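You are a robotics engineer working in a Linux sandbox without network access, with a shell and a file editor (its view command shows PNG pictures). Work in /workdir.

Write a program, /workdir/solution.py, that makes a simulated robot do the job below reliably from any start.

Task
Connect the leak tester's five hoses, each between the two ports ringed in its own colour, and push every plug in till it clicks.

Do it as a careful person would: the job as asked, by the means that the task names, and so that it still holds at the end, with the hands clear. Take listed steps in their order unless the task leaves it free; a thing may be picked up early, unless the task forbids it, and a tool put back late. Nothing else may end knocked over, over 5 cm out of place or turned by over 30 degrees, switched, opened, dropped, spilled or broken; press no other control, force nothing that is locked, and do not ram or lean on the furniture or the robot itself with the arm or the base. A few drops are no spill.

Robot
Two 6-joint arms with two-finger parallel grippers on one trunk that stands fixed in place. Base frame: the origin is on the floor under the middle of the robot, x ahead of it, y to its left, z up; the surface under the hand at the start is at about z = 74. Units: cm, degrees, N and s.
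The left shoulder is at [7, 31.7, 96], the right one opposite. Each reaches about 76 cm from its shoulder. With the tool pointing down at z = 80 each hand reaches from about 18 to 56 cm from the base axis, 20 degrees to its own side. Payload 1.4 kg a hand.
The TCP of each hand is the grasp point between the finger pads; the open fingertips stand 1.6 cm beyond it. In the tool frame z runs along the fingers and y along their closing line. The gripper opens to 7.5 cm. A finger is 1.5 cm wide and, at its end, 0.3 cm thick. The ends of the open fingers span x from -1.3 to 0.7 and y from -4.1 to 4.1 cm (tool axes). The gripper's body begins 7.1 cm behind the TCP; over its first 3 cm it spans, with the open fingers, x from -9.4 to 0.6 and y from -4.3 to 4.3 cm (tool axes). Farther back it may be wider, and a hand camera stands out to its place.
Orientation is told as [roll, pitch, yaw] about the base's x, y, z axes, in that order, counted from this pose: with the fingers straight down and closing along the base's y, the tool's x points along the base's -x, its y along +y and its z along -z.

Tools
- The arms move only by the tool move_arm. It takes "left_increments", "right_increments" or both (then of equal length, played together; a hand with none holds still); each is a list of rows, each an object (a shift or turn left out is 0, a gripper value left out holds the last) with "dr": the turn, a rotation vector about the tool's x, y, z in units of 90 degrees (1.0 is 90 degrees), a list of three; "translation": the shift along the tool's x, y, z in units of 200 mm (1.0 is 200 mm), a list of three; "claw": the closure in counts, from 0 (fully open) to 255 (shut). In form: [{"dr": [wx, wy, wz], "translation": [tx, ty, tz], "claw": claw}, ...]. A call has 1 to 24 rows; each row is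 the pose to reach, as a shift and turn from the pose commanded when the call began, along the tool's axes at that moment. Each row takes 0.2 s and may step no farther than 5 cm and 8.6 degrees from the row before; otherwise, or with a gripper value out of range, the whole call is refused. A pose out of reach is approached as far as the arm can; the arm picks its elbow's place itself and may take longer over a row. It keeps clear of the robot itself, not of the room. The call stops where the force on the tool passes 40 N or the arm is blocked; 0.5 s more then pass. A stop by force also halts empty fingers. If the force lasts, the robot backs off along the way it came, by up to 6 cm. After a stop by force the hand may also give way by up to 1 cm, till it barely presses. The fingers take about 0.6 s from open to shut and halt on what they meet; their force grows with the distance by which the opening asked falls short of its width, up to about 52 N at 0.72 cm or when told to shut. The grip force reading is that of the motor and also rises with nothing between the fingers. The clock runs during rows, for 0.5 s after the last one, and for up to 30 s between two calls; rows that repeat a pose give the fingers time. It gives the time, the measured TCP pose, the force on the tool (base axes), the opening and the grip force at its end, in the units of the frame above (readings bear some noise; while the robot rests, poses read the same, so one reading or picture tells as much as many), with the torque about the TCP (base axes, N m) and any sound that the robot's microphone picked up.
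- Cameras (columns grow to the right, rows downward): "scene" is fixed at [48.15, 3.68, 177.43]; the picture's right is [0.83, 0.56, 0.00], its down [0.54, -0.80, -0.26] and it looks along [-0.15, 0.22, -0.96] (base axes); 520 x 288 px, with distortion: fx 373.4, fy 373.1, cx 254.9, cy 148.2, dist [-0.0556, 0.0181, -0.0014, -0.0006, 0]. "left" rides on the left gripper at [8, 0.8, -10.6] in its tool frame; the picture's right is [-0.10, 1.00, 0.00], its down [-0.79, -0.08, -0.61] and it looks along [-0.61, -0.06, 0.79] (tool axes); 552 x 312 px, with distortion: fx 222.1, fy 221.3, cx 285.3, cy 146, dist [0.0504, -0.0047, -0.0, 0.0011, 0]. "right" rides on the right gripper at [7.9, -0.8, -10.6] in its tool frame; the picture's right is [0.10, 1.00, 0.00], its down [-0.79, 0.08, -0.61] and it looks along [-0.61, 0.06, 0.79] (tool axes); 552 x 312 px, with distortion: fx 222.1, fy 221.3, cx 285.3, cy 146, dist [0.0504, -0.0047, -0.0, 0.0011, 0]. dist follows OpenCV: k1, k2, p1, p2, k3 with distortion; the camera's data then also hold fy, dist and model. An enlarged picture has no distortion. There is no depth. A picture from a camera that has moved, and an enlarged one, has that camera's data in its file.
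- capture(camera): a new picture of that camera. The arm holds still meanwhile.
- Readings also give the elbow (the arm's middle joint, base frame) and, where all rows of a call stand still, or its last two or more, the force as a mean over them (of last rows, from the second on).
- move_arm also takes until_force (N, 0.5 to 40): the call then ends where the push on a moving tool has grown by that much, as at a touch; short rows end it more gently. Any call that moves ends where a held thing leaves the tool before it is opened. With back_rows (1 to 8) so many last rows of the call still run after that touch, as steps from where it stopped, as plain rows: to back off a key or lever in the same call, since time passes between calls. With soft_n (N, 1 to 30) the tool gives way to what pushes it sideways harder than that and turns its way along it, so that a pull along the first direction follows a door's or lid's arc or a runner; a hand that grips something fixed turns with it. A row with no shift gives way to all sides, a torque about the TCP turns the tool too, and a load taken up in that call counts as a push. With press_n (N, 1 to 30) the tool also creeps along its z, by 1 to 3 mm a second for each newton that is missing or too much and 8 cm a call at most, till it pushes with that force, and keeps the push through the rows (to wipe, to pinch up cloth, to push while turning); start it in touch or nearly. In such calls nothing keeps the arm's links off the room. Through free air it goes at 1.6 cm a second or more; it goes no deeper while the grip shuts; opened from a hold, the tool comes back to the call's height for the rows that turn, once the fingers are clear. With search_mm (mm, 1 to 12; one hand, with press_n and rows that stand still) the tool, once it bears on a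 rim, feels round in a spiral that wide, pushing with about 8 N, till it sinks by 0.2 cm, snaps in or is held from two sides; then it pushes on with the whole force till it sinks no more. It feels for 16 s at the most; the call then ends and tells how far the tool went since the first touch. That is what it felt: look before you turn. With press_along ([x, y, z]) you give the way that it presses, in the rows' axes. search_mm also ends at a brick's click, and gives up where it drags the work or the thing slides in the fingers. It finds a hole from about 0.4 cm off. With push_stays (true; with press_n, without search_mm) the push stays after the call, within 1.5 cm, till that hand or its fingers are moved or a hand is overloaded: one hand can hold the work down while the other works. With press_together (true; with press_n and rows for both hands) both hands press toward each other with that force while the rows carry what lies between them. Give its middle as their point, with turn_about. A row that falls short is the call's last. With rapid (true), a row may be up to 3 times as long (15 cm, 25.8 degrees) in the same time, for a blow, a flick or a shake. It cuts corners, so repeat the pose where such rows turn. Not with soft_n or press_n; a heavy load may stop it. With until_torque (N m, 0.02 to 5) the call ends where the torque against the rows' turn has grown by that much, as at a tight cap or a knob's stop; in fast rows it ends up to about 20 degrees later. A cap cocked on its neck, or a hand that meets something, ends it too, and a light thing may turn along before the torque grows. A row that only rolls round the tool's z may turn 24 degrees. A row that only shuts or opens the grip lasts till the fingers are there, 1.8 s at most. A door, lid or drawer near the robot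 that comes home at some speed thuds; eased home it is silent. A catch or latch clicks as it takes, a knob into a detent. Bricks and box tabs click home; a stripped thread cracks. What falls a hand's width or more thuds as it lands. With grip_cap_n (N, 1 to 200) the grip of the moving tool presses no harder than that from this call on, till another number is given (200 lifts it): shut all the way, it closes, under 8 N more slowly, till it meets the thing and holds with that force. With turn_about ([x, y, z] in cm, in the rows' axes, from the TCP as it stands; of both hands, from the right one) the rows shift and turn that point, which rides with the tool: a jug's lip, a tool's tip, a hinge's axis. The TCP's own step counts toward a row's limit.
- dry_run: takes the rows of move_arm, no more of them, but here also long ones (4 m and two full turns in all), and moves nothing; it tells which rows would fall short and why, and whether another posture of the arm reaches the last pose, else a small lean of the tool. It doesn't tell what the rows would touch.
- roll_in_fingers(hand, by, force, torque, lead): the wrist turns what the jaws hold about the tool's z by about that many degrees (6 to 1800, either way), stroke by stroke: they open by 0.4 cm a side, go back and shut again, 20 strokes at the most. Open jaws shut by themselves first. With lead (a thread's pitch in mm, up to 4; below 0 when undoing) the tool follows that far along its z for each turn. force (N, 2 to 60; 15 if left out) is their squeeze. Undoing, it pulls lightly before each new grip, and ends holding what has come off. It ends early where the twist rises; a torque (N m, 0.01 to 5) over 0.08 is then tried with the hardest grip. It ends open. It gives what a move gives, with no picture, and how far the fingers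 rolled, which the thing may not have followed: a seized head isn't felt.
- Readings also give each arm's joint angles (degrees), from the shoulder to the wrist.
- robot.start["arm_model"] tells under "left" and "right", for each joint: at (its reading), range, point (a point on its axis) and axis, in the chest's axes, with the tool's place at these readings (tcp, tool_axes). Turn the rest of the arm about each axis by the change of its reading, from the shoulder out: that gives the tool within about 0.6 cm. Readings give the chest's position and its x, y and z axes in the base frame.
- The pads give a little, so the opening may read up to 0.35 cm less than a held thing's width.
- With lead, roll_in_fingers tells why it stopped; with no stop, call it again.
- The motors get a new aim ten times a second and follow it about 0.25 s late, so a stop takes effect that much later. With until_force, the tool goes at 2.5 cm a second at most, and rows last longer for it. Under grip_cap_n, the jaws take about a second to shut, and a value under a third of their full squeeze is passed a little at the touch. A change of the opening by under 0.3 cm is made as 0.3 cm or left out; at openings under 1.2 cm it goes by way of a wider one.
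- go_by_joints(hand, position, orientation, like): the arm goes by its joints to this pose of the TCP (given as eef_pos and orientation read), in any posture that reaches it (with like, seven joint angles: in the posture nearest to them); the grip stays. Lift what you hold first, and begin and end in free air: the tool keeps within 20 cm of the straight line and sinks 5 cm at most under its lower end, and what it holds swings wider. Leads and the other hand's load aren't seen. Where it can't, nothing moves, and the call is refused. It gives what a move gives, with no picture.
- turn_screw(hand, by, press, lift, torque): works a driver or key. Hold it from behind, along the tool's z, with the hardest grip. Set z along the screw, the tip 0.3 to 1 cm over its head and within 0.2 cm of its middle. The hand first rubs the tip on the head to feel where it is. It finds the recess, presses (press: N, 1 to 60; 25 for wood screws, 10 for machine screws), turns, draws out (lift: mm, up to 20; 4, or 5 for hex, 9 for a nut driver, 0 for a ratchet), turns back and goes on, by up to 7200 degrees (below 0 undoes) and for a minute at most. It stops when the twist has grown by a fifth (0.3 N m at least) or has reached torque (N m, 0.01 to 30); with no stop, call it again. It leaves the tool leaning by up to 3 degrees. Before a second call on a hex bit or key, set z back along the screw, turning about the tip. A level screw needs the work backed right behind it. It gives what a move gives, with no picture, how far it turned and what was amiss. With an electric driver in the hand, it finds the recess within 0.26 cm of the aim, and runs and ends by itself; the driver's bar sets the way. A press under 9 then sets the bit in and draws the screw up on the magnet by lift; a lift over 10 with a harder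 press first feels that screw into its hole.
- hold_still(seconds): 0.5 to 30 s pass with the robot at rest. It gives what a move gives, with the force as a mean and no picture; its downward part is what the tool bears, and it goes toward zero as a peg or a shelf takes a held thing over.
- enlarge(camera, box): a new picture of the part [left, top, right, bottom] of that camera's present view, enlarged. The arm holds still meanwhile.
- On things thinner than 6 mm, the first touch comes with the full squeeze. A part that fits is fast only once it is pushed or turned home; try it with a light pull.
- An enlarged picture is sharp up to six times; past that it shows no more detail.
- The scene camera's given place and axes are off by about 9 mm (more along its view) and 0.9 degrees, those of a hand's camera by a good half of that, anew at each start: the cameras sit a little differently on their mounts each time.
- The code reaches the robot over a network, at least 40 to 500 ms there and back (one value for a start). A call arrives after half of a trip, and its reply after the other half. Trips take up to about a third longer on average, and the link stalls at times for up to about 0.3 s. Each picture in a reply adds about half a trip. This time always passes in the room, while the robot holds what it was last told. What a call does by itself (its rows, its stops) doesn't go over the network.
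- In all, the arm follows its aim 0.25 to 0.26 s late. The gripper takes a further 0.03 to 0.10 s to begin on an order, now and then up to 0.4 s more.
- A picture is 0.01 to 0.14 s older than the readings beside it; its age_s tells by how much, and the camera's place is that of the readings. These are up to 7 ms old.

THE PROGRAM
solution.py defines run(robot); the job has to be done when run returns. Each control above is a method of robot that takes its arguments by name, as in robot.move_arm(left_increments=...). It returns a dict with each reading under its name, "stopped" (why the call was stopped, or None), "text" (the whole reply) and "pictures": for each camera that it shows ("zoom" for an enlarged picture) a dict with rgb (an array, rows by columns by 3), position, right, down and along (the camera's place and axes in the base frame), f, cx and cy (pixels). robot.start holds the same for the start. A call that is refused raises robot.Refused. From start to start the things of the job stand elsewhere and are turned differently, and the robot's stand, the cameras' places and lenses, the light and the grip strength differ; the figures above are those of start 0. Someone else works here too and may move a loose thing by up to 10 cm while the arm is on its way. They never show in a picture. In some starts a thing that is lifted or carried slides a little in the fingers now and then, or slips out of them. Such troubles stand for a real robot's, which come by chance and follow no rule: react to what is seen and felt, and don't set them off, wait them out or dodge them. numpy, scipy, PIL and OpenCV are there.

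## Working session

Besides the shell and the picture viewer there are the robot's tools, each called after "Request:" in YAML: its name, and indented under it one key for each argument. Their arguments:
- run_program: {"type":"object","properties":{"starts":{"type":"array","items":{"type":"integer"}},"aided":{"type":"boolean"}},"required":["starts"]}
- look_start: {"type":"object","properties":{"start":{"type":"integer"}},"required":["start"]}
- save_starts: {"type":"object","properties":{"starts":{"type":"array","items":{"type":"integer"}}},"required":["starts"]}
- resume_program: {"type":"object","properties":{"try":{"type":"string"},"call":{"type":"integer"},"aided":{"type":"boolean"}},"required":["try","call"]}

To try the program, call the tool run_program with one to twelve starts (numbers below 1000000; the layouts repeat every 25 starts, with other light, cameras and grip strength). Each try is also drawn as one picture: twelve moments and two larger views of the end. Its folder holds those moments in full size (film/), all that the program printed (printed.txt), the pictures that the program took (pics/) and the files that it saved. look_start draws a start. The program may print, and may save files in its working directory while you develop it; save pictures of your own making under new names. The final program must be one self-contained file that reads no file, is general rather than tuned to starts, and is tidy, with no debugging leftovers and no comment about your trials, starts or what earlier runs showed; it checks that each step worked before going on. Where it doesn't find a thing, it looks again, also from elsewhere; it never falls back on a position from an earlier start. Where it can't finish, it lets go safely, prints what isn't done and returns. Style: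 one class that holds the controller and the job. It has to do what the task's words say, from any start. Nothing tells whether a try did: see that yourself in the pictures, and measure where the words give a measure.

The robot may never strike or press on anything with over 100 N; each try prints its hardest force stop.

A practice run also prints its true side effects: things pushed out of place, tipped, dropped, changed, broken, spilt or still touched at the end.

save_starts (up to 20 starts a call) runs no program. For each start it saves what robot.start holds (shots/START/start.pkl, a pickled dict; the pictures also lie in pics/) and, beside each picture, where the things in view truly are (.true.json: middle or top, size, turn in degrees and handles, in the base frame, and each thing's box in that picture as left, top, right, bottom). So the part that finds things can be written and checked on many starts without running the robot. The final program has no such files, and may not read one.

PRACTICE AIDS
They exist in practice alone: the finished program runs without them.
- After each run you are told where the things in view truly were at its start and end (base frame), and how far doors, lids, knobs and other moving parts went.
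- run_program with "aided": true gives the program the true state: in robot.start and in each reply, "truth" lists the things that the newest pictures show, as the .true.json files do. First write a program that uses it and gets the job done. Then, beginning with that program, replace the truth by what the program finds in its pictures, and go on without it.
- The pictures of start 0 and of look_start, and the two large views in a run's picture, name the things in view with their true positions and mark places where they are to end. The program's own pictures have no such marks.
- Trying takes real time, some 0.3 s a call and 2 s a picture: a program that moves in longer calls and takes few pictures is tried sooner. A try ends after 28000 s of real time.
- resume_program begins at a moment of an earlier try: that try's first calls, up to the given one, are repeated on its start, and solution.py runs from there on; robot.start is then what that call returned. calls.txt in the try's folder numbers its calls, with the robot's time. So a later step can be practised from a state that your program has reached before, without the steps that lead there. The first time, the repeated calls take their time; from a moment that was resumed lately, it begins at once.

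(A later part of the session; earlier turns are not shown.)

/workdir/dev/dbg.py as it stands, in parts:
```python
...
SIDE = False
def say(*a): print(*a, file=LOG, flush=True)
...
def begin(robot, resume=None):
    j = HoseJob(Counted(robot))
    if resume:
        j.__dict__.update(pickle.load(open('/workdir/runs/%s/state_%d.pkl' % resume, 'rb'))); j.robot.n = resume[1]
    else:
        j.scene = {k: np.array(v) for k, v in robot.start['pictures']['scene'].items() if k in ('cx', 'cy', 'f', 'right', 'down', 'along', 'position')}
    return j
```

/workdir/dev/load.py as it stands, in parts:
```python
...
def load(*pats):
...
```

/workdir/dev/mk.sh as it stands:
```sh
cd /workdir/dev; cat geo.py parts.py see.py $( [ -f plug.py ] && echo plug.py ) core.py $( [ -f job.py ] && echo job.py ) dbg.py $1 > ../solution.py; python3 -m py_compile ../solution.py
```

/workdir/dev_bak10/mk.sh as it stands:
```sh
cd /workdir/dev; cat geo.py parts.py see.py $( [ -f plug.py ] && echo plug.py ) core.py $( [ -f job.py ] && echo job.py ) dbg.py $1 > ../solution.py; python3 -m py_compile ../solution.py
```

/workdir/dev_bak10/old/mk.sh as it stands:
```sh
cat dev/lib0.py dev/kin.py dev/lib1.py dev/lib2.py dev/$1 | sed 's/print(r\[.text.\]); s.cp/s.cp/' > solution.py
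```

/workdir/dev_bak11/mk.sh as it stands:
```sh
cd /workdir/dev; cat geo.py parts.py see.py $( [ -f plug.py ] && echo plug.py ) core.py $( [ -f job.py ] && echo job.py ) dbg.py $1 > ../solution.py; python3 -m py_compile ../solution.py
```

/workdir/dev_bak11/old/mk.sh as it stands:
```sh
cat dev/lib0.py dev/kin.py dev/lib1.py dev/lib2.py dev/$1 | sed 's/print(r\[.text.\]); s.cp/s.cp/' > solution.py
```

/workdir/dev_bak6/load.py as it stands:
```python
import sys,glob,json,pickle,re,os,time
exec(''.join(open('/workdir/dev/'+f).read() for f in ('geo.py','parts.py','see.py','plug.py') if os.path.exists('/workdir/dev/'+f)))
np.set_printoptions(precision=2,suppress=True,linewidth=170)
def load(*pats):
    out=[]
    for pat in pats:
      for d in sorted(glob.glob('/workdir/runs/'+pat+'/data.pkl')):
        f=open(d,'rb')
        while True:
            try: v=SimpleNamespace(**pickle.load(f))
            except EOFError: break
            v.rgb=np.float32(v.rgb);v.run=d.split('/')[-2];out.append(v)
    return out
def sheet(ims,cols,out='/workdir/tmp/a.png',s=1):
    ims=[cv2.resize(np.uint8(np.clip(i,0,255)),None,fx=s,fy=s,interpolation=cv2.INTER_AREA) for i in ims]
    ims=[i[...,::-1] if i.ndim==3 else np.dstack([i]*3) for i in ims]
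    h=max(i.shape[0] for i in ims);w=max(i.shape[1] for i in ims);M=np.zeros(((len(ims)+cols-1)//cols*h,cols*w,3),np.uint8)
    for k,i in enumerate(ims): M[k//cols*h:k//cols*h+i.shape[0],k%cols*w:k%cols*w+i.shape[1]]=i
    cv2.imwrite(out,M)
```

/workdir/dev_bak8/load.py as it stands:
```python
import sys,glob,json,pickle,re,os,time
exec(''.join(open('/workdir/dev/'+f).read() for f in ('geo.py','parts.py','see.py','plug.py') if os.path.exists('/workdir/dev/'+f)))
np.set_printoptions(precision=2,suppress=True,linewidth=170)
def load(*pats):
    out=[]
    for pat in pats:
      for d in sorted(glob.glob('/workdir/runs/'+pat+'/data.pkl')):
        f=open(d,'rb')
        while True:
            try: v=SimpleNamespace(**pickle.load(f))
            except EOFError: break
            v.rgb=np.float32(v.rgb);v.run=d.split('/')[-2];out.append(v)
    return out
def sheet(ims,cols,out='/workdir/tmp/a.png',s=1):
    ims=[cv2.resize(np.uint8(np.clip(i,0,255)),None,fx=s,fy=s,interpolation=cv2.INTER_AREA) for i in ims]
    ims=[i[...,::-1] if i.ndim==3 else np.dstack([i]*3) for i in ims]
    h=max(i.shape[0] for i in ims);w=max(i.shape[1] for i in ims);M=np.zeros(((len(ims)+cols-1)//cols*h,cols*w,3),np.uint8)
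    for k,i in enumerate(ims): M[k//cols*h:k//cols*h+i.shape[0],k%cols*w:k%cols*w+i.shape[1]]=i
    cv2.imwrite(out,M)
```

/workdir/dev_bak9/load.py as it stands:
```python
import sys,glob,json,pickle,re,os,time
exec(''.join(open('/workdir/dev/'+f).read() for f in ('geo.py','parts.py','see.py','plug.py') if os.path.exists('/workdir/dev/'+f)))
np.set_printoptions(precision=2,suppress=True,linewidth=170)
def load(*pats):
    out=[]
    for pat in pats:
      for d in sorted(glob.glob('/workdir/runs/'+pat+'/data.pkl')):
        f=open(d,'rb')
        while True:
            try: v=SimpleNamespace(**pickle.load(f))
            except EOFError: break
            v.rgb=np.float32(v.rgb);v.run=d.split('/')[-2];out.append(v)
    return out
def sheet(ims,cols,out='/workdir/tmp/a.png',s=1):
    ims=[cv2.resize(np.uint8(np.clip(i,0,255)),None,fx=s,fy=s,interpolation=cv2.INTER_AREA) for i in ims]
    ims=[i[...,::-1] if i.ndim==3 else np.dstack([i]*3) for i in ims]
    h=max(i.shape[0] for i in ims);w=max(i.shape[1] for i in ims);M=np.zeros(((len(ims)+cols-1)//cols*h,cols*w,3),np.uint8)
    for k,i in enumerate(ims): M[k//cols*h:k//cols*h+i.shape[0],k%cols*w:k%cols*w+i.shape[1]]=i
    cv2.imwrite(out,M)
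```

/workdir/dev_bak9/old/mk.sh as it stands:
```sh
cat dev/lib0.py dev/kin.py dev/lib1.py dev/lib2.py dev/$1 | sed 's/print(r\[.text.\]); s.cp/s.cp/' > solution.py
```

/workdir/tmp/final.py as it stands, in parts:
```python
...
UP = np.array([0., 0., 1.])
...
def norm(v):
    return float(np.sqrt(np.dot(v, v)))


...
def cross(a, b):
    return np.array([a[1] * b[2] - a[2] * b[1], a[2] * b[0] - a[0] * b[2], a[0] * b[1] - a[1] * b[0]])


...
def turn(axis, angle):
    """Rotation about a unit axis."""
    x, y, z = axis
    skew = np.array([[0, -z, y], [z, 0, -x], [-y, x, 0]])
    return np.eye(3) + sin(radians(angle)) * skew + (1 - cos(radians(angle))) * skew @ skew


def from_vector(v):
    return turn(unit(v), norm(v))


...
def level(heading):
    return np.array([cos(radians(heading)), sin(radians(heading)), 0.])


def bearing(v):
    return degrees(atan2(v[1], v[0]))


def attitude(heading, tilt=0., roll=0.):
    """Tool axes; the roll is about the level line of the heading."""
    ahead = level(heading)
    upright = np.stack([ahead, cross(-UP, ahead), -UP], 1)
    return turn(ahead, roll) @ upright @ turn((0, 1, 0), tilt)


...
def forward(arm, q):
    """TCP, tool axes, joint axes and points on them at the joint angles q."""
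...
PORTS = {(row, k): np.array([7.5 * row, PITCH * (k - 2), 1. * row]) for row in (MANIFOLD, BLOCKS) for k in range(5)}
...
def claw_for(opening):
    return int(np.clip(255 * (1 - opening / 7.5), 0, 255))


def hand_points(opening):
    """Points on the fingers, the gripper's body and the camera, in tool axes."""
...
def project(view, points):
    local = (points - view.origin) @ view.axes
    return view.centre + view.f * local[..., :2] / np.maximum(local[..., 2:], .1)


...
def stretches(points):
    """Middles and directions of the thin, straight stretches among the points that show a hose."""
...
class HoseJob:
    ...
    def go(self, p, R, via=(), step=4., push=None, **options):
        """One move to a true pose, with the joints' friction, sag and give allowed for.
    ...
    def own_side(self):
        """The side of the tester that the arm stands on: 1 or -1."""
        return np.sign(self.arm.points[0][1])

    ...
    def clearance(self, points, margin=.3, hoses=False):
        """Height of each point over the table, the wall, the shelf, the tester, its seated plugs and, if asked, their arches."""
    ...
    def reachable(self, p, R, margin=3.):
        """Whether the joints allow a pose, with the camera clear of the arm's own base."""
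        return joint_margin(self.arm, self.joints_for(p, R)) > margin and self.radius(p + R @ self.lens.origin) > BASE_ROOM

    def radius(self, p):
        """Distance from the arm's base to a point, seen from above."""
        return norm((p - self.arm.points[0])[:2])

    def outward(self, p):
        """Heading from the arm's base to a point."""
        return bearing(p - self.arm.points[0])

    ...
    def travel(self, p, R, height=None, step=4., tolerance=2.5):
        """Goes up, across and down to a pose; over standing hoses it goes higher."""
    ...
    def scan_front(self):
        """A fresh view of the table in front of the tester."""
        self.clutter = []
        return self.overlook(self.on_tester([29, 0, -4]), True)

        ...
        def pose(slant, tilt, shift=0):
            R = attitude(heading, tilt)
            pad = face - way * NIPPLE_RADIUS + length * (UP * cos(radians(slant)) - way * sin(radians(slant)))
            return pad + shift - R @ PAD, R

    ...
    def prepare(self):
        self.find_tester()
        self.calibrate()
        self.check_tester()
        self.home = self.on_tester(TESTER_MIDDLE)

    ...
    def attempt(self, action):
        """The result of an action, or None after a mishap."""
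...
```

```bash
cd /workdir; cat > tmp/t52.py <<'EOF'
exec(open('/workdir/dev/load.py').read())
D=pickle.load(open('/workdir/tmp/calib.pkl','rb'))
for k,d in D.items():
    o,yaw=d['tester']; S=[]
    P=np.array(list(PORTS.values())); W=o+P@turn(UP,yaw).T
    for q,shot,rings,px in d['S']:
        pl=np.array([r[1] for r in rings]); ok=np.abs(pl[:,2]-79)<4
        if ok.sum()<3: continue
        pl,px=pl[ok],px[ok]
        best=min(((np.minimum(cdist(pl[:,:2]-s,W[:,:2]).min(1),1.5).sum()+.05*norm(s),tuple(s)) for s in (pl[:,None,:2]-W[None,:,:2]).reshape(-1,2) if norm(s)<4.2),default=None)
        if not best: continue
        dd=cdist(pl[:,:2]-best[1],W[:,:2]); ok=dd.min(1)<1.5
        S.append((q,shot,P[dd.argmin(1)][ok],px[ok]))
    d['M']=S
def placed(shot,p,R,mount): return SimpleNamespace(f=shot.f,centre=shot.centre,origin=p+R@(shot.origin+mount[:3]),axes=R@from_vector(mount[3:])@shot.axes)
def fit(d,spread,extra=None,anchor=False,pose=None):
    origin,yaw=d['truth'] if anchor else (np.r_[d['tester'][0][:2],78.6],d['tester'][1])
    spread=np.array(spread,float)
    def misses(x):
        v=x*spread; f=[]
        for q,shot,ports,px in d['M']:
            view=placed(shot,*(pose(d['arm'],q,v) if pose else forward(d['arm'],q+v[:6])[:2]),v[6:12])
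            f.append((project(view,origin+v[12:15]+ports@turn(UP,yaw+v[15]).T)-px).ravel()/(.008*shot.f))
        return np.concatenate(f+[x]+([extra(d,v)] if extra else []))
    r=least_squares(misses,np.zeros(len(spread)),loss='soft_l1',f_scale=2)
    v=r.x*spread; n=sum(2*len(s[2]) for s in d['M'])
    return v,(origin+v[12:15]-d['truth'][0]),yaw+v[15]-d['truth'][1],np.std(r.fun[:n])
M0=[.01,.6,.6,2,2,2,.45,.25,.8,.5,.5,.5,9,9,.3,9]
if __name__=='__main__':
  for k in ('038_start120','038_start86','038_start88','037_start71','037_start52','038_start76','038_start89','038_start75','038_start85'):
    d=D[k]
    for name,sp,anc in (('M0',M0,False),('anch',[2,4,4,6,6,6,.45,.25,.8,.5,.5,.5,.06,.06,.06,.3],True),('wide',[.01,4,4,6,6,6,.45,.25,.8,.5,.5,.5,9,9,.06,9],False)):
        v,e,dy,rms=fit(d,sp,anchor=anc)
        q=d['M'][0][0]
        print(k[-8:],name.ljust(4),v[:6],v[6:12],'err',e,round(dy,1),'rms',round(rms,3),'tcp shift',forward(d['arm'],q+v[:6])[0]-forward(d['arm'],q)[0],flush=True)
EOF
python3 tmp/t52.py
```

```text
start120 M0   [ 0.    0.19  1.29  2.74 -0.66 -1.01] [ 0.06  0.02 -0.18  0.28  0.14 -0.08] err [-2.23  0.24  0.03] -1.4 rms 0.391 tcp shift [-1.65 -0.05  0.12]
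start120 anch [-0.35 -2.83  3.61  0.31 -0.53 -2.59] [-0.11  0.2   0.1   0.51  0.82 -0.18] err [-1.63 -0.01  0.01] -0.1 rms 0.517 tcp shift [-1.52 -0.39  0.62]
start120 wide [-0.   -0.51  1.94  2.21 -0.64 -1.44] [ 0.06  0.07 -0.14  0.32  0.19 -0.07] err [-2.19  0.2   0.04] -1.0 rms 0.378 tcp shift [-1.68 -0.09  0.22]
_start86 M0   [-0.    0.32  0.77  3.84 -0.76 -1.23] [-0.01  0.17  0.12 -0.24 -0.03 -0.22] err [-2.33  0.18  0.05] -1.6 rms 0.375 tcp shift [-1.85  0.02  0.39]
_start86 anch [-0.29 -5.04  5.23 -1.27 -0.79 -3.07] [-0.46  0.25  0.68 -0.26  1.72 -0.2 ] err [-0.99 -0.    0.01] -0.0 rms 0.724 tcp shift [-1.22 -0.26  1.39]
_start86 wide [-0.    0.21  1.13  3.49 -0.68 -2.08] [-0.    0.24  0.12 -0.23 -0.02 -0.2 ] err [-2.34  0.09 -0.05] -0.8 rms 0.362 tcp shift [-1.86 -0.07  0.3 ]
_start88 M0   [-0.    0.25  0.94  1.56  1.69  0.36] [-0.2   0.12  0.57 -0.19 -0.21 -0.12] err [-1.64  0.3   0.18] 0.3 rms 0.349 tcp shift [-1.13  0.27  0.01]
_start88 anch [ 1.11 -0.42  1.63  0.61  1.77  0.91] [-0.37  0.21  0.58  0.07  0.28 -0.19] err [-1.26 -0.03  0.02] -0.2 rms 0.422 tcp shift [-0.95 -0.23 -0.05]
_start88 wide [0.   0.01 1.61 0.95 1.71 0.41] [-0.21  0.14  0.52 -0.15 -0.19 -0.12] err [-1.68  0.29  0.04] 0.3 rms 0.339 tcp shift [-1.21  0.25 -0.16]
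_start71 M0   [-0.    0.07  0.35 -3.64 -2.49 -0.75] [ 0.77  0.01 -0.06 -0.1   0.19  0.05] err [ 0.93 -0.41 -0.05] -0.1 rms 1.875 tcp shift [ 1.37 -0.28 -0.79]
_start71 anch [-1.79 -0.12  1.29 -4.01 -2.58 -2.15] [ 0.84 -0.17 -0.25 -0.51 -0.06  0.18] err [ 0.33  0.05 -0.04] 0.1 rms 1.882 tcp shift [ 0.79  0.35 -1.04]
_start71 wide [-0.   -0.38  0.62 -3.73 -2.51 -0.97] [ 0.77  0.   -0.07 -0.08  0.21  0.01] err [ 0.93 -0.39  0.03] -0.3 rms 1.867 tcp shift [ 1.31 -0.29 -0.72]
_start52 M0   [-0.    0.36  0.78  1.69 -2.09  2.05] [ 0.01 -0.09  0.41  0.09  0.24 -0.04] err [-1.5  -0.58  0.19] -0.5 rms 1.872 tcp shift [-0.95 -0.9  -0.06]
_start52 anch [-1.19 -0.47  1.57  0.69 -1.95  1.49] [-0.13 -0.11  0.46  0.16  0.68  0.07] err [-1.36 -0.04  0.02] 0.0 rms 1.87 tcp shift [-0.99 -0.25 -0.08]
_start52 wide [ 0.    0.32  1.25  1.22 -2.17  2.56] [-0.01 -0.04  0.36  0.09  0.25  0.01] err [-1.52 -0.65  0.05] -0.0 rms 1.863 tcp shift [-0.99 -0.96 -0.24]
_start76 M0   [-0.    0.08  0.2  -2.56 -0.18 -0.04] [-0.02 -0.1  -0.73  0.26 -0.31  0.09] err [ 0.54 -0.01  0.07] 0.6 rms 0.347 tcp shift [ 0.89  0.04 -0.53]
_start76 anch [-0.1   0.45  0.47 -2.56 -0.24 -0.55] [ 0.17 -0.18 -0.77  0.06 -0.88  0.16] err [ 0.27  0.01 -0.03] 0.1 rms 0.396 tcp shift [ 0.7   0.09 -0.76]
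_start76 wide [ 0.   -0.19  0.57 -2.9  -0.18 -0.06] [-0.02 -0.1  -0.75  0.28 -0.29  0.09] err [ 0.54 -0.    0.04] 0.6 rms 0.342 tcp shift [ 0.85  0.04 -0.56]
_start89 M0   [ 0.    0.22  0.5  -2.1   2.05 -1.19] [ 0.05  0.01 -0.04  0.15  0.18  0.07] err [ 0.14  0.55 -0.02] 0.1 rms 0.382 tcp shift [ 0.5   0.75 -0.56]
_start89 anch [ 0.89  0.48  0.53 -1.91  1.9  -0.52] [ 0.08  0.07 -0.16  0.12  0.04 -0.05] err [ 0.05  0.01 -0.02] -0.0 rms 0.417 tcp shift [ 0.48  0.14 -0.69]
_start89 wide [ 0.   -0.35  0.97 -2.48  2.06 -1.47] [ 0.05 -0.01 -0.    0.17  0.19  0.02] err [0.19 0.59 0.04] -0.2 rms 0.379 tcp shift [ 0.48  0.78 -0.44]
_start75 M0   [-0.    0.2   0.   -0.88 -0.21 -1.2 ] [ 0.21  0.05 -0.45  0.22  0.42  0.03] err [-0.18 -0.01  0.13] -0.2 rms 0.195 tcp shift [ 0.33  0.1  -0.22]
_start75 anch [ 0.1   0.71 -0.65 -0.65 -0.16 -1.01] [ 0.17  0.07 -0.34  0.31  0.59 -0.05] err [-0.04 -0.01  0.02] -0.1 rms 0.23 tcp shift [ 0.55  0.1  -0.18]
_start75 wide [ 0.    0.63  0.24 -1.27 -0.2  -1.34] [ 0.22  0.03 -0.54  0.19  0.39 -0.01] err [-0.23 -0.02 -0.04] -0.3 rms 0.203 tcp shift [ 0.31  0.11 -0.47]
_start85 M0   [-0.    0.22  0.13  0.07 -1.94  1.42] [ 0.1  -0.07  0.47  0.38 -0.03 -0.02] err [-0.55 -0.33  0.11] -0.8 rms 0.272 tcp shift [ 0.06 -0.68 -0.17]
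_start85 anch [-0.49  0.13 -0.13 -0.05 -1.79  1.69] [ 0.08 -0.01  0.63  0.6   0.1  -0.01] err [-0.43 -0.11  0.02] -0.1 rms 0.367 tcp shift [ 0.15 -0.43 -0.09]
_start85 wide [-0.    0.43  0.12 -0.   -1.96  1.68] [ 0.09 -0.04  0.45  0.38 -0.03  0.03] err [-0.55 -0.35  0.05] -0.6 rms 0.271 tcp shift [ 0.08 -0.7  -0.25]
```

```bash
cd /workdir; cat > tmp/t53.py <<'EOF'
exec(open('/workdir/tmp/t52.py').read().split("if __name__")[0])
def rots(arm,q):
    R=np.eye(3);out=[]
    for a,t in zip(arm.axes,q-arm.at): R=R@turn(a,t); out.append(R)
    return out
def B(arm,q,v): return forward(arm,q+v[:6]*[1,1,1,0,0,0])[0],forward(arm,q+v[:6])[1]
def Bs(arm,q,v):
    a,b=forward(arm,q+v[:6]*[1,1,1,0,0,0])[0],forward(arm,q+v[:6]); return a+(b[0]-a)*(1+v[16]),b[1]
def link(k):
    def f(arm,q,v):
        p,R=forward(arm,q+v[:6])[:2]; return p+rots(arm,q)[k]@v[16:19],R
    return f
for k in ('038_start120','038_start86','038_start88','038_start76','038_start89','037_start53'):
    d=D[k]
    for name,sp,pose,anc in [('M0',M0,None,0),('B',M0,B,0),('Bs',M0+[2],Bs,0)]+[('L%d'%j,[.6]+M0[1:12]+[.06,.06,.06,.3,3,3,3],link(j),1) for j in range(5)]:
        v,e,dy,rms=fit(d,sp,anchor=anc,pose=pose)
        print(k[-8:],name.ljust(3),v[:6],v[6:9],v[16:],'err',e,round(dy,1),'rms',round(rms,3),flush=True)
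EOF
python3 tmp/t53.py
```

```text
start120 M0  [ 0.    0.19  1.29  2.74 -0.66 -1.01] [ 0.06  0.02 -0.18] [] err [-2.23  0.24  0.03] -1.4 rms 0.391
start120 B   [-0.   -0.36  3.26  1.14 -1.12 -1.03] [ 0.09  0.08 -0.14] [] err [-2.12  0.19 -0.71] -1.4 rms 0.412
start120 Bs  [-0.    0.57  0.89  1.91 -0.38 -1.14] [-0.04  0.08 -0.28] [1.08] err [-2.34  0.19  0.16] -1.2 rms 0.358
start120 L0  [-0.47 -0.64  3.47  1.14 -0.15 -2.56] [0.11 0.1  0.42] [ 1.18 -1.25  0.96] err [-1.15  0.   -0.  ] -0.1 rms 0.661
start120 L1  [-0.78  0.09  0.11  0.   -0.13 -2.99] [0.09 0.1  1.75] [-0.33  0.94  1.93] err [-0.21  0.01  0.03] -0.1 rms 0.689
start120 L2  [-0.43 -1.73  0.29  4.13 -0.11 -2.5 ] [0.04 0.11 0.27] [ 0.75 -0.63 -0.67] err [-1.34  0.   -0.02] -0.1 rms 0.62
start120 L3  [-0.76 -0.59  2.81  0.78 -0.08 -2.95] [0.23 0.09 1.87] [ 1.33 -1.28  2.69] err [-0.16  0.01  0.03] -0.1 rms 0.665
start120 L4  [-0.31 -1.16  2.19  2.73 -0.08 -2.42] [ 0.06  0.08 -0.03] [ 0.72 -0.59 -0.13] err [-1.66 -0.    0.  ] -0.1 rms 0.518
_start86 M0  [-0.    0.32  0.77  3.84 -0.76 -1.23] [-0.01  0.17  0.12] [] err [-2.33  0.18  0.05] -1.6 rms 0.375
_start86 B   [-0.   -0.39  3.07  2.28 -0.93 -2.19] [0.13 0.2  0.17] [] err [-2.03  0.03 -0.8 ] -0.7 rms 0.462
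_start86 Bs  [-0.    0.54  0.65  2.86 -0.59 -1.01] [-0.11  0.16  0.05] [0.65] err [-2.43  0.2   0.08] -1.8 rms 0.359
_start86 L0  [-0.26 -0.66  5.54  0.3  -0.48 -2.86] [0.16 0.25 1.45] [3.66 0.05 2.48] err [-0.17  0.01 -0.  ] -0.1 rms 0.778
_start86 L1  [-0.34  0.03  0.06  0.35 -0.3  -2.98] [-0.15  0.21  1.88] [-1.33  0.21  1.55] err [-0.12  0.    0.02] -0.0 rms 0.789
_start86 L2  [-0.27 -3.44  0.31  4.91 -0.59 -2.87] [-0.07  0.23  1.14] [ 2.15  0.04 -0.52] err [-0.25  0.01 -0.03] -0.1 rms 0.846
_start86 L3  [-0.36 -0.39  2.24  2.7  -0.11 -3.01] [0.03 0.23 2.2 ] [2.55 0.28 2.54] err [-0.08  0.    0.02] -0.0 rms 0.639
_start86 L4  [-0.17 -2.72  3.05  5.3  -0.44 -2.84] [0.25 0.24 0.07] [ 3.45  0.08 -0.99] err [-0.75  0.   -0.  ] -0.1 rms 0.725
_start88 M0  [-0.    0.25  0.94  1.56  1.69  0.36] [-0.2   0.12  0.57] [] err [-1.64  0.3   0.18] 0.3 rms 0.349
_start88 B   [0.   0.3  2.29 0.32 2.53 0.31] [-0.19  0.42  0.4 ] [] err [-1.68  0.12 -0.27] 0.2 rms 0.482
_start88 Bs  [-0.    0.35  0.63  1.24  1.13  0.68] [-0.27  0.09  0.54] [0.86] err [-1.68  0.26  0.31] 0.7 rms 0.326
_start88 L0  [ 1.01 -0.33  0.13  2.29  1.59  0.85] [-0.3   0.15  0.71] [ 0.09  0.06 -0.55] err [-1.14 -0.01  0.  ] -0.1 rms 0.469
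_start88 L1  [ 1.77  0.1   0.14 -0.9   1.28  1.37] [-0.34  0.36  1.9 ] [-0.79 -0.09  1.42] err [-0.2   0.01  0.03] -0.1 rms 0.49
_start88 L2  [ 1.04 -0.12  0.21  2.29  1.62  0.86] [-0.31  0.15  0.68] [ 0.29  0.14 -0.4 ] err [-1.16 -0.01  0.01] -0.2 rms 0.474
_start88 L3  [ 1.53 -0.76  2.8  -0.29  1.52  1.22] [-0.2   0.23  1.94] [1.19 0.41 1.97] err [-0.22  0.    0.05] -0.1 rms 0.494
_start88 L4  [1.02 0.03 1.05 1.28 1.56 0.84] [-0.34  0.14  0.05] [ 0.1   0.15 -0.57] err [-1.24 -0.01  0.03] -0.1 rms 0.448
_start76 M0  [-0.    0.08  0.2  -2.56 -0.18 -0.04] [-0.02 -0.1  -0.73] [] err [ 0.54 -0.01  0.07] 0.6 rms 0.347
_start76 B   [-0.    0.87 -0.99 -3.44 -0.39 -0.02] [-0.16 -0.12 -0.86] [] err [ 0.38 -0.02  0.49] 0.6 rms 0.303
_start76 Bs  [-0.    0.42  0.06 -3.54 -0.24 -0.09] [-0.11 -0.1  -0.84] [-0.49] err [ 0.45 -0.01  0.14] 0.5 rms 0.294
_start76 L0  [-0.   -0.01 -0.06 -2.88 -0.23 -0.49] [-0.07 -0.16 -1.05] [-0.59 -0.84 -0.39] err [0.06 0.01 0.  ] 0.0 rms 0.327
_start76 L1  [-0.14  0.44  0.44 -2.22 -0.21 -0.54] [ 0.12 -0.19 -1.01] [ 0.03  0.05 -0.27] err [ 0.13  0.01 -0.02] 0.1 rms 0.44
_start76 L2  [ 0.03  0.05 -0.2  -2.88 -0.32 -0.45] [-0.1  -0.17 -1.13] [-0.5  -0.58 -0.94] err [0.06 0.01 0.  ] 0.1 rms 0.323
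_start76 L3  [ 0.02  1.07 -0.16 -3.99 -0.31 -0.44] [-0.09 -0.17 -1.18] [-0.78 -1.09 -0.24] err [ 0.07  0.   -0.01] 0.1 rms 0.347
_start76 L4  [-0.03  1.29 -0.13 -4.32 -0.37 -0.48] [-0.09 -0.18 -0.12] [-0.87 -1.23  0.96] err [ 0.1   0.01 -0.01] 0.1 rms 0.331
_start89 M0  [ 0.    0.22  0.5  -2.1   2.05 -1.19] [ 0.05  0.01 -0.04] [] err [ 0.14  0.55 -0.02] 0.1 rms 0.382
_start89 B   [-0.    0.74 -0.5  -1.74  2.46 -1.81] [-0.09  0.32 -0.22] [] err [-0.07  0.26  0.39] -0.6 rms 0.591
_start89 Bs  [-0.    0.18  0.52 -1.99  1.95 -1.11] [ 0.07 -0.01 -0.04] [0.11] err [ 0.15  0.55 -0.03] 0.2 rms 0.384
_start89 L0  [ 1.02  0.06  0.14 -2.23  1.83 -0.35] [-0.06  0.04 -0.28] [-0.73  0.05 -0.35] err [-0.01  0.02  0.  ] -0.0 rms 0.332
_start89 L1  [ 0.89  0.47  0.47 -1.71  1.69 -0.46] [ 0.09  0.04 -0.16] [0.05 0.12 0.01] err [ 0.04  0.03 -0.01] 0.0 rms 0.419
_start89 L2  [ 1.05  0.01 -0.13 -1.89  1.78 -0.3 ] [-0.06  0.03 -0.28] [-0.62  0.11 -0.61] err [-0.    0.02  0.  ] -0.0 rms 0.311
_start89 L3  [ 1.04  0.82  0.19 -2.85  1.77 -0.26] [-0.01  0.03 -0.17] [-0.8   0.07  0.12] err [0.03 0.02 0.  ] 0.0 rms 0.363
_start89 L4  [ 0.94  0.69  0.19 -2.8   1.6  -0.37] [-0.   -0.    0.03] [-0.8   0.1   0.25] err [ 0.02  0.02 -0.  ] 0.0 rms 0.376
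_start53 M0  [-0.    0.22  0.35 -2.42  0.52 -2.02] [ 0.99  0.19 -1.03] [] err [0.41 0.31 0.03] -0.3 rms 0.336
_start53 B   [-0.    0.95 -0.86 -3.02  0.53 -2.32] [ 0.83  0.43 -1.12] [] err [0.32 0.22 0.41] -0.6 rms 0.326
_start53 Bs  [-0.    0.46  0.2  -3.01  0.6  -2.21] [ 0.92  0.28 -1.09] [-0.38] err [0.37 0.29 0.07] -0.5 rms 0.303
_start53 L0  [ 0.39  0.03 -0.09 -2.55  0.39 -1.44] [ 0.88  0.3  -1.34] [-0.97 -0.17 -0.44] err [0.06 0.04 0.  ] -0.0 rms 0.313
_start53 L1  [ 0.24  0.55  0.54 -2.09  0.4  -1.49] [ 1.04  0.21 -1.31] [ 0.1   0.02 -0.22] err [ 0.1   0.04 -0.01] 0.0 rms 0.425
_start53 L2  [ 0.4   0.21 -0.18 -2.52  0.27 -1.42] [ 0.85  0.29 -1.39] [-0.81 -0.07 -0.69] err [0.06 0.04 0.01] 0.0 rms 0.321
_start53 L3  [ 0.41  1.07 -0.16 -3.39  0.25 -1.39] [ 0.85  0.27 -1.45] [-1.16 -0.13 -0.27] err [ 0.06  0.04 -0.  ] 0.0 rms 0.348
_start53 L4  [ 0.36  1.28 -0.13 -3.74  0.06 -1.41] [ 0.86  0.24 -0.11] [-1.31 -0.13  1.21] err [ 0.11  0.04 -0.  ] 0.0 rms 0.333
```

```bash
cd /workdir; for f in runs/03[5678]_*/log.txt; do awk -v f=$f '/^pinch /{l=$0} /^pinched/{print substr(f,6,13), l, $0}' $f; done | sed 's/  */ /g; s/shift.*\] pinched/->/' | cut -c1-130 | grep -v start120 | tail -70
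```

```text
035_start20/l pinch white [47.62 -3.51 -4.2 ] 45 aside -0.08 [-0.48 0.17 0.14] -> 0.71
035_start24/l pinch red [24.48 19.46 -4.2 ] 0 aside 0.39 [-0.24 -0.17 -0.02] -> 0.44
035_start24/l pinch green [ 25.01 -18.27 -4.2 ] 0 aside -0.27 [-0.64 0.02 -0.09] -> 0.4
035_start24/l pinch green [ 26.13 -22.53 -4.2 ] 0 aside -0.4 [-0.38 0.09 -0.09] -> 0.44
035_start25/l pinch green [ 25.01 -19.15 -4.2 ] 0 aside -0.23 [-0.5 0.08 -0.37] -> 0.42
035_start25/l pinch green [ 25.33 -21.27 -4.2 ] 0 aside -0.29 [-0.43 0.18 -0.39] -> 0.44
035_start25/l pinch red [23.4 2.34 -4.2 ] 0 aside -0.29 [-0.2 -0.23 -0.4 ] -> 0.44
035_start25/l pinch red [24.11 4.44 -4.2 ] 0 aside -0.2 [-0.47 -0.24 -0.4 ] -> 0.44
035_start25/l pinch red [26.18 1.84 -4.2 ] 0 aside -0.23 [-0.8 0. -0.39] -> 0.44
035_start35/l pinch blue [26. 7.13 -4.2 ] 0 aside -0.29 [-0.49 -0.13 -0.28] -> 0.46
035_start45/l pinch white [47.98 -3.14 -4.2 ] 45 aside -0.38 [-0.71 -0.18 0.14] -> 0.64
035_start70/l pinch white [47.58 -3.27 -4.2 ] 45 aside -0.25 [-0.66 -0.07 0.09] -> 0.65
037_start50/l pinch green [ 24.95 -19.87 -4.2 ] 0 aside 0.08 [-0.14 -0. -0.3 ] -> 0.43
037_start50/l pinch red [23.23 2.6 -4.2 ] 5 aside -0.11 [-0.02 0.07 -0.2 ] -> 0.43
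037_start50/l pinch red [24.28 6.04 -4.2 ] 0 aside 0.06 [-0.13 -0.02 -0.29] -> 0.43
037_start50/l pinch red [23.95 12.36 -4.2 ] 0 aside 0.43 [-0.1 -0.04 -0.23] -> 0.43
037_start50/l pinch green [ 25.57 -22.32 -4.2 ] 0 aside 0.22 [-0.01 0.01 -0.26] -> 0.43
037_start50/l pinch red [26.73 14.42 -4.2 ] 0 aside 0.37 [-0.02 -0.05 -0.14] -> 0.47
037_start60/l pinch blue [25.95 7.63 -4.2 ] 0 aside -0.22 [-0.08 -0.05 -0.3 ] -> 0.45
037_start60/l pinch blue [23.18 4.52 -4.2 ] 5 aside -0.37 [ 0.08 0.12 -0.12] -> 0.45
037_start63/l pinch white [48.04 20.25 -4.2 ] 50 aside -0.24 [0.37 0.17 0.95] -> 0.0
037_start63/l pinch white [48.6 18.01 -4.2 ] 50 aside -0.21 [ 0.01 -0.05 0.41] -> 0.46
037_start68/l pinch blue [ 23.52 -15.04 -4.2 ] 41 aside 1.01 [ 0.37 -0.23 1.49] -> 0.0
038_start75/l pinch green [ 25.71 -20.35 -4.2 ] 0 aside -0.11 [-0.13 0.04 -0.32] -> 0.44
038_start75/l pinch red [24.21 7.73 -4.2 ] 0 aside -0.27 [-0.07 -0.05 -0.35] -> 0.44
038_start75/l pinch red [28.46 15.29 -4.2 ] 0 aside -0.74 [-0.02 0.06 -0.3 ] -> 0.44
038_start76/l pinch yellow [44.45 -8.76 -4.2 ] 25 aside -0.58 [-0.55 -0.01 0.11] -> 0.0
038_start76/l pinch yellow [46.58 -2.19 -4.2 ] 30 aside -0.4 [-0.6 -0.26 -0.45] -> 0.45
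038_start83/l pinch yellow [44.1 -2.07 -4.2 ] 35 aside 0.01 [-0.14 0. -0.05] -> 0.0
038_start83/l pinch white [38.01 -9.59 -4.2 ] 20 aside 0.3 [-0.22 -0.03 -0.25] -> 0.59
038_start83/l pinch yellow [39.8 -1.76 -4.2 ] 25 aside 0.13 [-0.09 0.13 -0.14] -> 0.46
038_start85/l pinch blue [26.08 10.14 -4.2 ] 0 aside 0.27 [-0.12 0.01 -0.23] -> 0.46
038_start85/l pinch blue [26.26 0.89 -4.2 ] 0 aside 0.35 [-0.19 -0.01 -0.31] -> 0.6
038_start86/l pinch white [40.47 8.96 -4.2 ] 30 aside -0.18 [ 0.07 -0.13 0.42] -> 0.59
038_start86/l pinch blue [ 24.36 -15.85 -4.2 ] 0 aside -0.26 [-0.02 0.05 -0.38] -> 0.62
038_start88/l pinch white [39.22 18.3 -4.2 ] 25 aside 0.15 [ 0.07 -0.13 0.04] -> 0.59
038_start88/l pinch white [23.62 15.57 -4.2 ] 0 aside -0.15 [-0.18 -0.11 -0.51] -> 0.66
038_start89/l pinch white [46.29 -2.38 -4.2 ] 40 aside -0.27 [0.47 0.12 1.32] -> 0.0
038_start89/l pinch white [42.81 11.62 -4.2 ] 35 aside 0.5 [-0.29 -0.25 0.36] -> 0.0
038_start89/l pinch white [44.57 3.21 -4.2 ] 35 aside -0.07 [-0.04 0.15 0.27] -> 0.45
038_start93/l pinch white [38.5 0.82 -4.2 ] 25 aside -0.13 [-0.13 0.11 0.39] -> 0.59
038_start93/l pinch yellow [43.29 -3.18 -4.2 ] 35 aside -0.31 [ 0.02 -0.13 0.56] -> 0.45
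038_start97/l pinch green [ 24.88 -18.72 -4.2 ] 0 aside -0.13 [-0.14 0.05 -0.23] -> 0.46
038_start97/l pinch blue [25.97 12.9 -4.2 ] 0 aside -0.16 [-0.03 -0.01 -0.23] -> 0.44
038_start97/l pinch blue [29.32 18.9 -4.2 ] 0 aside -0.15 [-0.06 0.03 -0.15] -> 0.44
```

```bash
cd /workdir; cat dev/x6.py dev/x7.py; ls runs/038_start120/state* | head -30 | tr '\n' ' '; cat tmp/sub.py; sed -n 64,72p runs/038_start120/calls.txt; for s in 89 83 76 93 86; do echo $s; grep -E '^(strays|pinch|dragged|TROUBLE)' runs/038_start$s/log.txt | head -16 | cut -c1-120; done
```

```text
import re
def run(robot):
    j = begin(robot)
    for side in ('right', 'left'):
        j.use_arm(side)
        j.travel(*j.rest_pose(), height=j.table + 28)
    j.travel(np.array([30., 35, 92]), attitude(180, -10))
    p0, R0 = j.command
    first = True
    for y in (24, 31.7, 39, 50):
      for x in (19, 21, 23):
        out = []
        for heading, tilt in ((180, -10), (150, -10), (125, -10), (110, -10), (95, -10), (80, -10), (125, 5), (125, -25), (-125, -10), (-95, -10)):
            R = attitude(heading, tilt)
            zs = np.arange(86, 73.9, -1)
            rows = [dict(dr=list(to_vector(R0.T @ R) / 90), translation=list(R0.T @ (np.array([x, y, z]) - p0) / 20)) for z in zs]
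            try:
                r = robot.dry_run(left_increments=rows)
            except robot.Refused as e:
                say('refused', e); continue
            if first and 'short' in r['text']: say(r); first = False
            m = re.search(r'row (\d+)', r['text'])
            out.append('%2d%s' % (zs[int(m[1]) - 1] + 1, 'b' if 'body' in r['text'] else 'j') if m else ' --')
        say(y, x, *out)
def run(robot):
    global SIDE
    j = begin(robot)
    SIDE = j.scene['along'][2] > -.75
    try:
        j.prepare()
        if j.side == 'left':
            j.attempt(j.make_room)
            j.overlook(j.on_tester([29, 0, -4]), True)
        else:
            def one():
                j.mark()
                plug = j.look_closely(*j.survey(['white']))
                return j.take(*plug)
            for _ in range(4):
                r = j.attempt(one)
                if r: break
                if r is None: j.let_go()
            j.let_go()
    except Exception: say(traceback.format_exc())
runs/038_start120/state_144.pkl runs/038_start120/state_188.pkl runs/038_start120/state_235.pkl runs/038_start120/state_257.pkl runs/038_start120/state_278.pkl runs/038_start120/state_342.pkl runs/038_start120/state_416.pkl runs/038_start120/state_450.pkl runs/038_start120/state_517.pkl runs/038_start120/state_562.pkl runs/038_start120/state_610.pkl runs/038_start120/state_653.pkl runs/038_start120/state_685.pkl runs/038_start120/state_727.pkl runs/038_start120/state_759.pkl runs/038_start120/state_798.pkl runs/038_start120/state_834.pkl runs/038_start120/state_869.pkl runs/038_start120/state_907.pkl def sub(f, old, new):
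    p='/workdir/dev/'+f; s=open(p).read()
    assert s.count(old)==1, (f, s.count(old), old[:60])
    open(p,'w').write(s.replace(old,new))
def func(f, name, new):
    """replace a whole def (method or function) by new text"""
    import re
    p='/workdir/dev/'+f; L=open(p).read().split('\n')
    i=[k for k,l in enumerate(L) if re.match(r'(    )?def %s\('%name,l)]; assert len(i)==1,(name,i); i=i[0]
    ind=len(L[i])-len(L[i].lstrip()); j=i+1
    while j<len(L) and (not L[j].strip() or len(L[j])-len(L[j].lstrip())>ind): j+=1
    while not L[j-1].strip(): j-=1
    L[i:j]=new.strip('\n').split('\n'); open(p,'w').write('\n'.join(L))
64 75.2 s move_arm
65 76.5 s move_arm
66 78.5 s move_arm
67 78.5 s enlarge
68 80.6 s move_arm
69 80.6 s enlarge
70 83.1 s move_arm
71 83.1 s enlarge
72 88.6 s move_arm
89
strays [(68, 'white')]
pinch white [46.29 -2.38 -4.2 ] 40 aside -0.27 [0.47 0.12 1.32] shift [-11.5    0.07   0.  ]
pinched 0.0
TROUBLE the white hose was missed
strays [(68, 'white')]
pinch white [42.81 11.62 -4.2 ] 35 aside 0.5 [-0.29 -0.25  0.36] shift [-3.79 -3.98  0.  ]
pinched 0.0
TROUBLE the white hose was missed
strays [(66, 'white')]
pinch white [44.57  3.21 -4.2 ] 35 aside -0.07 [-0.04  0.15  0.27] shift [-10.     0.06   0.  ]
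pinched 0.45
dragged [0.24 0.01 0.43]
strays []
83
strays [(67, 'yellow')]
pinch yellow [44.1  -2.07 -4.2 ] 35 aside 0.01 [-0.14  0.   -0.05] shift [-5.5   0.12  0.  ]
pinched 0.0
TROUBLE the yellow hose was missed
strays [(67, 'yellow'), (61, 'white')]
pinch white [38.01 -9.59 -4.2 ] 20 aside 0.3 [-0.22 -0.03 -0.25] shift [-5.21  0.11  0.  ]
pinched 0.59
dragged [0.21 0.   0.46]
strays [(63, 'yellow')]
pinch yellow [39.8  -1.76 -4.2 ] 25 aside 0.13 [-0.09  0.13 -0.14] shift [-10.6    0.22   0.  ]
pinched 0.46
dragged [0.06 0.07 0.32]
strays []
TROUBLE the green plug was missed
76
strays [(63, 'yellow')]
pinch yellow [44.45 -8.76 -4.2 ] 25 aside -0.58 [-0.55 -0.01  0.11] shift [-11.49  -0.53   0.  ]
pinched 0.0
TROUBLE the yellow hose was missed
strays [(63, 'yellow')]
pinch yellow [46.58 -2.19 -4.2 ] 30 aside -0.4 [-0.6  -0.26 -0.45] shift [-11.49  -0.53   0.  ]
pinched 0.45
dragged [-0.18 -0.06  0.11]
strays []
TROUBLE the blue plug was missed
93
strays [(65, 'yellow'), (63, 'white')]
pinch white [38.5   0.82 -4.2 ] 25 aside -0.13 [-0.13  0.11  0.39] shift [-11.76  -0.06   0.  ]
pinched 0.59
dragged [-0.07 -0.01  0.26]
strays [(66, 'yellow')]
pinch yellow [43.29 -3.18 -4.2 ] 35 aside -0.31 [ 0.02 -0.13  0.56] shift [-10.    -0.05   0.  ]
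pinched 0.45
dragged [ 0.16 -0.05  0.47]
strays []
86
TROUBLE the arm stopped: stopped in row 2 (right hand): the arm was blocked; the commanded pose is now the measured one
TROUBLE the arm stopped: stopped in row 2 (right hand): the arm was blocked; the commanded pose is now the measured one
TROUBLE the arm stopped: stopped in row 1 (right hand): the held thing left the tool; the commanded pose is now the meas
TROUBLE the arm stopped: stopped in row 2 (right hand): the arm was blocked; the commanded pose is now the measured one
strays [(65, 'white')]
pinch white [40.47  8.96 -4.2 ] 30 aside -0.18 [ 0.07 -0.13  0.42] shift [-5.49  0.37  0.  ]
pinched 0.59
dragged [ 0.  -0.   0.3]
strays []
TROUBLE the blue plug did not click
TROUBLE the red plug was missed
TROUBLE the blue plug was lost from sight
pinch blue [ 24.36 -15.85  -4.2 ] 0 aside -0.26 [-0.02  0.05 -0.38] shift [ 5.3  -0.35  0.  ]
pinched 0.62
dragged [-1.64  0.3  -1.91]
TROUBLE the blue plug does not show in the fingers
```

```bash
cd /workdir; cat > dev/x9.py <<'EOF'
def roll_hose(self, place, slant, opening, force):
    out = level(self.outward(place))
    for beyond, side in product(np.arange(5, 0, -.5), (1, -1)):
        R = turn(cross(out, UP), slant) @ attitude(bearing(out) + 90 * side * self.own_side())
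        points = hand_points(opening) @ R.T
        p = np.r_[place[:2], self.table] + beyond * out - points[np.argmin(points[:, 2])]
        if self.reachable(p, R, 6) and self.reachable(p + 3 * UP, R, 3) and self.clearance(p + points).min() > -.1:
            break
    else:
        raise RuntimeError('out of reach')
    say('roll', place, beyond, side, points[:, 2].argmin())
    self.claw = claw_for(opening)
    self.travel(p + 3 * UP, R, tolerance=.8)
    say('above', self.p - p)
    self.go(p + .3 * UP, R, step=1, push=(-force * UP, p))
    say('on', self.p - p)
    self.robot.capture(camera=self.side)
    for back in (3, 7):
        self.go(p - back * out, R, step=.8, push=(-force * UP, p))
        say('back', self.p - p)
        self.robot.capture(camera=self.side)
    self.go(self.p + 8 * UP - 2 * out, R, step=2)
def run(robot):
    global SIDE
    j = begin(robot)
    try:
        j.prepare()
        for slant, opening, force in ((60, 3, 1.5), (55, 0, 2), (64, 4, 2.5), (0, 0, 0)):
            view = j.scan_front()
            say('truth', [(t['name'], t['centre'][:2]) for t in j.truth if t['name'][:3] in ('whi', 'yel')])
            nearest = [min(((j.radius(place), colour, list(place)) for place, _ in stretches(points)), default=[0]) for colour, points in j.clutter]
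            r, colour, place = max(nearest)
            say('farthest', r, colour)
            if slant: j.attempt(lambda: roll_hose(j, np.array(place), slant, opening, force))
    except Exception: say(traceback.format_exc())
EOF
sh dev/mk.sh x9.py
```

```text
(no output)
```

Request:
run_program:
  starts: [120,89,83]
  aided: true

```text
start 120: the program ran to its end; ended at 92 s after 67 calls; force stops 0; side effects: none; picture: runs/039_start120/film.png
truly, at the start (base frame, cm): blue hose middle [55.0, -8.6, 74.4]; blue plug middle [55.4, 7.7, 74.7], turned -1.0 degrees; blue plug middle [54.6, -24.9, 74.7], turned 178.0 degrees; red hose middle [62.8, -6.6, 74.4]; red plug middle [63.6, 9.7, 74.7], turned -3.0 degrees; red plug middle [61.9, -22.8, 74.7], turned 177.0 degrees; white hose middle [75.8, -16.7, 74.4]; white plug middle [74.0, -0.5, 74.7], turned 7.0 degrees; white plug middle [77.7, -32.9, 74.7], turned -178.0 degrees; green hose middle [57.3, -51.9, 74.4]; green plug middle [58.7, -35.7, 74.7], turned -4.0 degrees; green plug middle [55.8, -68.1, 74.7], turned 171.0 degrees; yellow hose middle [62.5, -50.7, 74.4]; yellow plug middle [64.4, -34.5, 74.7], turned -7.0 degrees; yellow plug middle [60.5, -66.9, 74.7], turned 173.0 degrees; plunger middle [50.8, 37.3, 80.7], turned -50.0 degrees
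truly, at the end (base frame, cm): blue hose middle [55.0, -8.6, 74.4]; blue plug middle [55.4, 7.7, 74.7], turned -1.0 degrees; blue plug middle [54.6, -24.9, 74.7], turned 178.0 degrees; red hose middle [59.5, -6.5, 74.6]; red plug middle [60.3, 9.8, 74.7], turned 180.0 degrees; red plug middle [58.6, -22.8, 74.7], turned -4.0 degrees; white hose middle [65.8, -19.3, 74.4]; white plug middle [70.0, -4.0, 74.7], turned -28.0 degrees; white plug middle [67.8, -35.0, 74.7], turned -161.0 degrees; green hose middle [57.3, -51.9, 74.4]; green plug middle [58.7, -35.7, 74.7], turned -4.0 degrees; green plug middle [55.8, -68.1, 74.7], turned 171.0 degrees; yellow hose middle [62.5, -50.7, 74.4]; yellow plug middle [64.4, -34.5, 74.7], turned -7.0 degrees; yellow plug middle [60.5, -66.9, 74.7], turned 173.0 degrees; leak tester middle [39.7, -28.2, 76.8], turned -90.0 degrees

start 89: the program ran to its end; ended at 86 s after 61 calls; force stops 1, the hardest at 40 N; side effects: none; picture: runs/039_start89/film.png
truly, at the start (base frame, cm): blue hose middle [58.5, 49.7, 74.4]; blue plug middle [57.9, 65.9, 74.7], turned 3.0 degrees; blue plug middle [59.1, 33.4, 74.7], turned -178.0 degrees; red hose middle [65.4, 39.8, 74.4]; red plug middle [62.4, 55.8, 74.7], turned 11.0 degrees; red plug middle [68.4, 23.8, 74.7], turned -170.0 degrees; white hose middle [71.2, 48.1, 74.4]; white plug middle [68.3, 64.1, 74.7], turned 11.0 degrees; white plug middle [74.1, 32.0, 74.7], turned -174.0 degrees; green hose middle [57.3, 9.5, 74.4]; green plug middle [56.4, 25.8, 74.7], turned 4.0 degrees; green plug middle [58.3, -6.8, 74.7], turned 179.0 degrees; yellow hose middle [60.0, 2.5, 74.4]; yellow plug middle [58.9, 18.7, 74.7], turned 4.0 degrees; yellow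 plug middle [60.9, -13.8, 74.7], turned -177.0 degrees; hand nut middle [45.8, -29.2, 90.9], turned -90.0 degrees
truly, at the end (base frame, cm): blue hose middle [54.7, 49.3, 74.4]; blue plug middle [53.4, 65.5, 74.7], turned -174.0 degrees; blue plug middle [54.7, 33.0, 74.7], turned -2.0 degrees; red hose middle [61.0, 39.3, 74.4]; red plug middle [58.9, 55.1, 74.7], turned -3.0 degrees; red plug middle [67.8, 24.7, 74.7], turned -146.0 degrees; white hose middle [62.0, 45.4, 74.4]; white plug middle [66.1, 60.5, 74.7], turned -29.0 degrees; white plug middle [65.4, 30.2, 74.7], turned -152.0 degrees; green hose middle [57.3, 9.5, 74.4]; green plug middle [56.4, 25.8, 74.7], turned 4.0 degrees; green plug middle [58.3, -6.8, 74.7], turned 179.0 degrees; yellow hose middle [60.0, 2.5, 74.4]; yellow plug middle [58.9, 18.7, 74.7], turned 4.0 degrees; yellow plug middle [60.9, -13.8, 74.7], turned -177.0 degrees; leak tester middle [41.3, 35.3, 76.8], turned -88.0 degrees
Setback: the arm stopped: stopped in row 3 (left hand): the force on the tool passed its limit at 40 N (the readings are from after the stop); the commanded pose is now the measured one

start 83: the program ran to its end; ended at 103 s after 69 calls; force stops 2, the hardest at 40 N; side effects: none; picture: runs/039_start83/film.png
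truly, at the start (base frame, cm): blue hose middle [60.0, -6.2, 74.4]; blue plug middle [60.0, 10.1, 74.7], turned 0.0 degrees; blue plug middle [60.0, -22.5, 74.7], turned 180.0 degrees; red hose middle [63.4, -7.4, 74.4]; red plug middle [63.4, 8.9, 74.7], turned 0.0 degrees; red plug middle [63.4, -23.7, 74.7], turned 180.0 degrees; white hose middle [72.3, -24.1, 74.8]; white plug middle [77.4, -8.8, 74.7], turned -12.0 degrees; white plug middle [64.3, -38.2, 74.7], turned 146.0 degrees; green hose middle [54.4, -46.8, 74.4]; green plug middle [57.4, -30.8, 74.7], turned -11.0 degrees; green plug middle [51.2, -62.8, 74.7], turned 169.0 degrees; yellow hose middle [73.5, -37.5, 74.4]; yellow plug middle [72.6, -21.3, 74.7], turned 7.0 degrees; yellow plug middle [72.3, -53.7, 74.7], turned 171.0 degrees; leak tester middle [42.6, -28.1, 76.9], turned -90.0 degrees
truly, at the end (base frame, cm): blue hose middle [59.5, -6.2, 74.4]; blue plug middle [59.9, 10.1, 74.7], turned 0.0 degrees; blue plug middle [57.2, -22.3, 74.7], turned 168.0 degrees; red hose middle [61.7, -7.2, 74.4]; red plug middle [63.4, 9.0, 74.7], turned -2.0 degrees; red plug middle [58.4, -23.2, 74.7], turned 167.0 degrees; white hose middle [62.3, -25.4, 74.6]; white plug middle [68.7, -10.9, 74.7], turned 146.0 degrees; white plug middle [62.1, -41.2, 74.7], turned 12.0 degrees; green hose middle [54.4, -46.8, 74.4]; green plug middle [57.5, -30.8, 74.7], turned 7.0 degrees; green plug middle [51.4, -62.8, 74.7], turned 10.0 degrees; yellow hose middle [63.6, -37.5, 74.4]; yellow plug middle [60.1, -21.7, 74.8], turned -145.0 degrees; yellow plug middle [70.1, -52.3, 74.7], turned 27.0 degrees; leak tester middle [40.1, -28.2, 76.8], turned -86.0 degrees
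Setback: the arm stopped: stopped in row 4 (right hand): the force on the tool passed its limit at 40 N (the readings are from after the stop); the commanded pose is now the measured one
Setback: the arm stopped: stopped in row 2 (right hand): the force on the tool passed its limit at 40 N (the readings are from after the stop); the commanded pose is now the measured one
```

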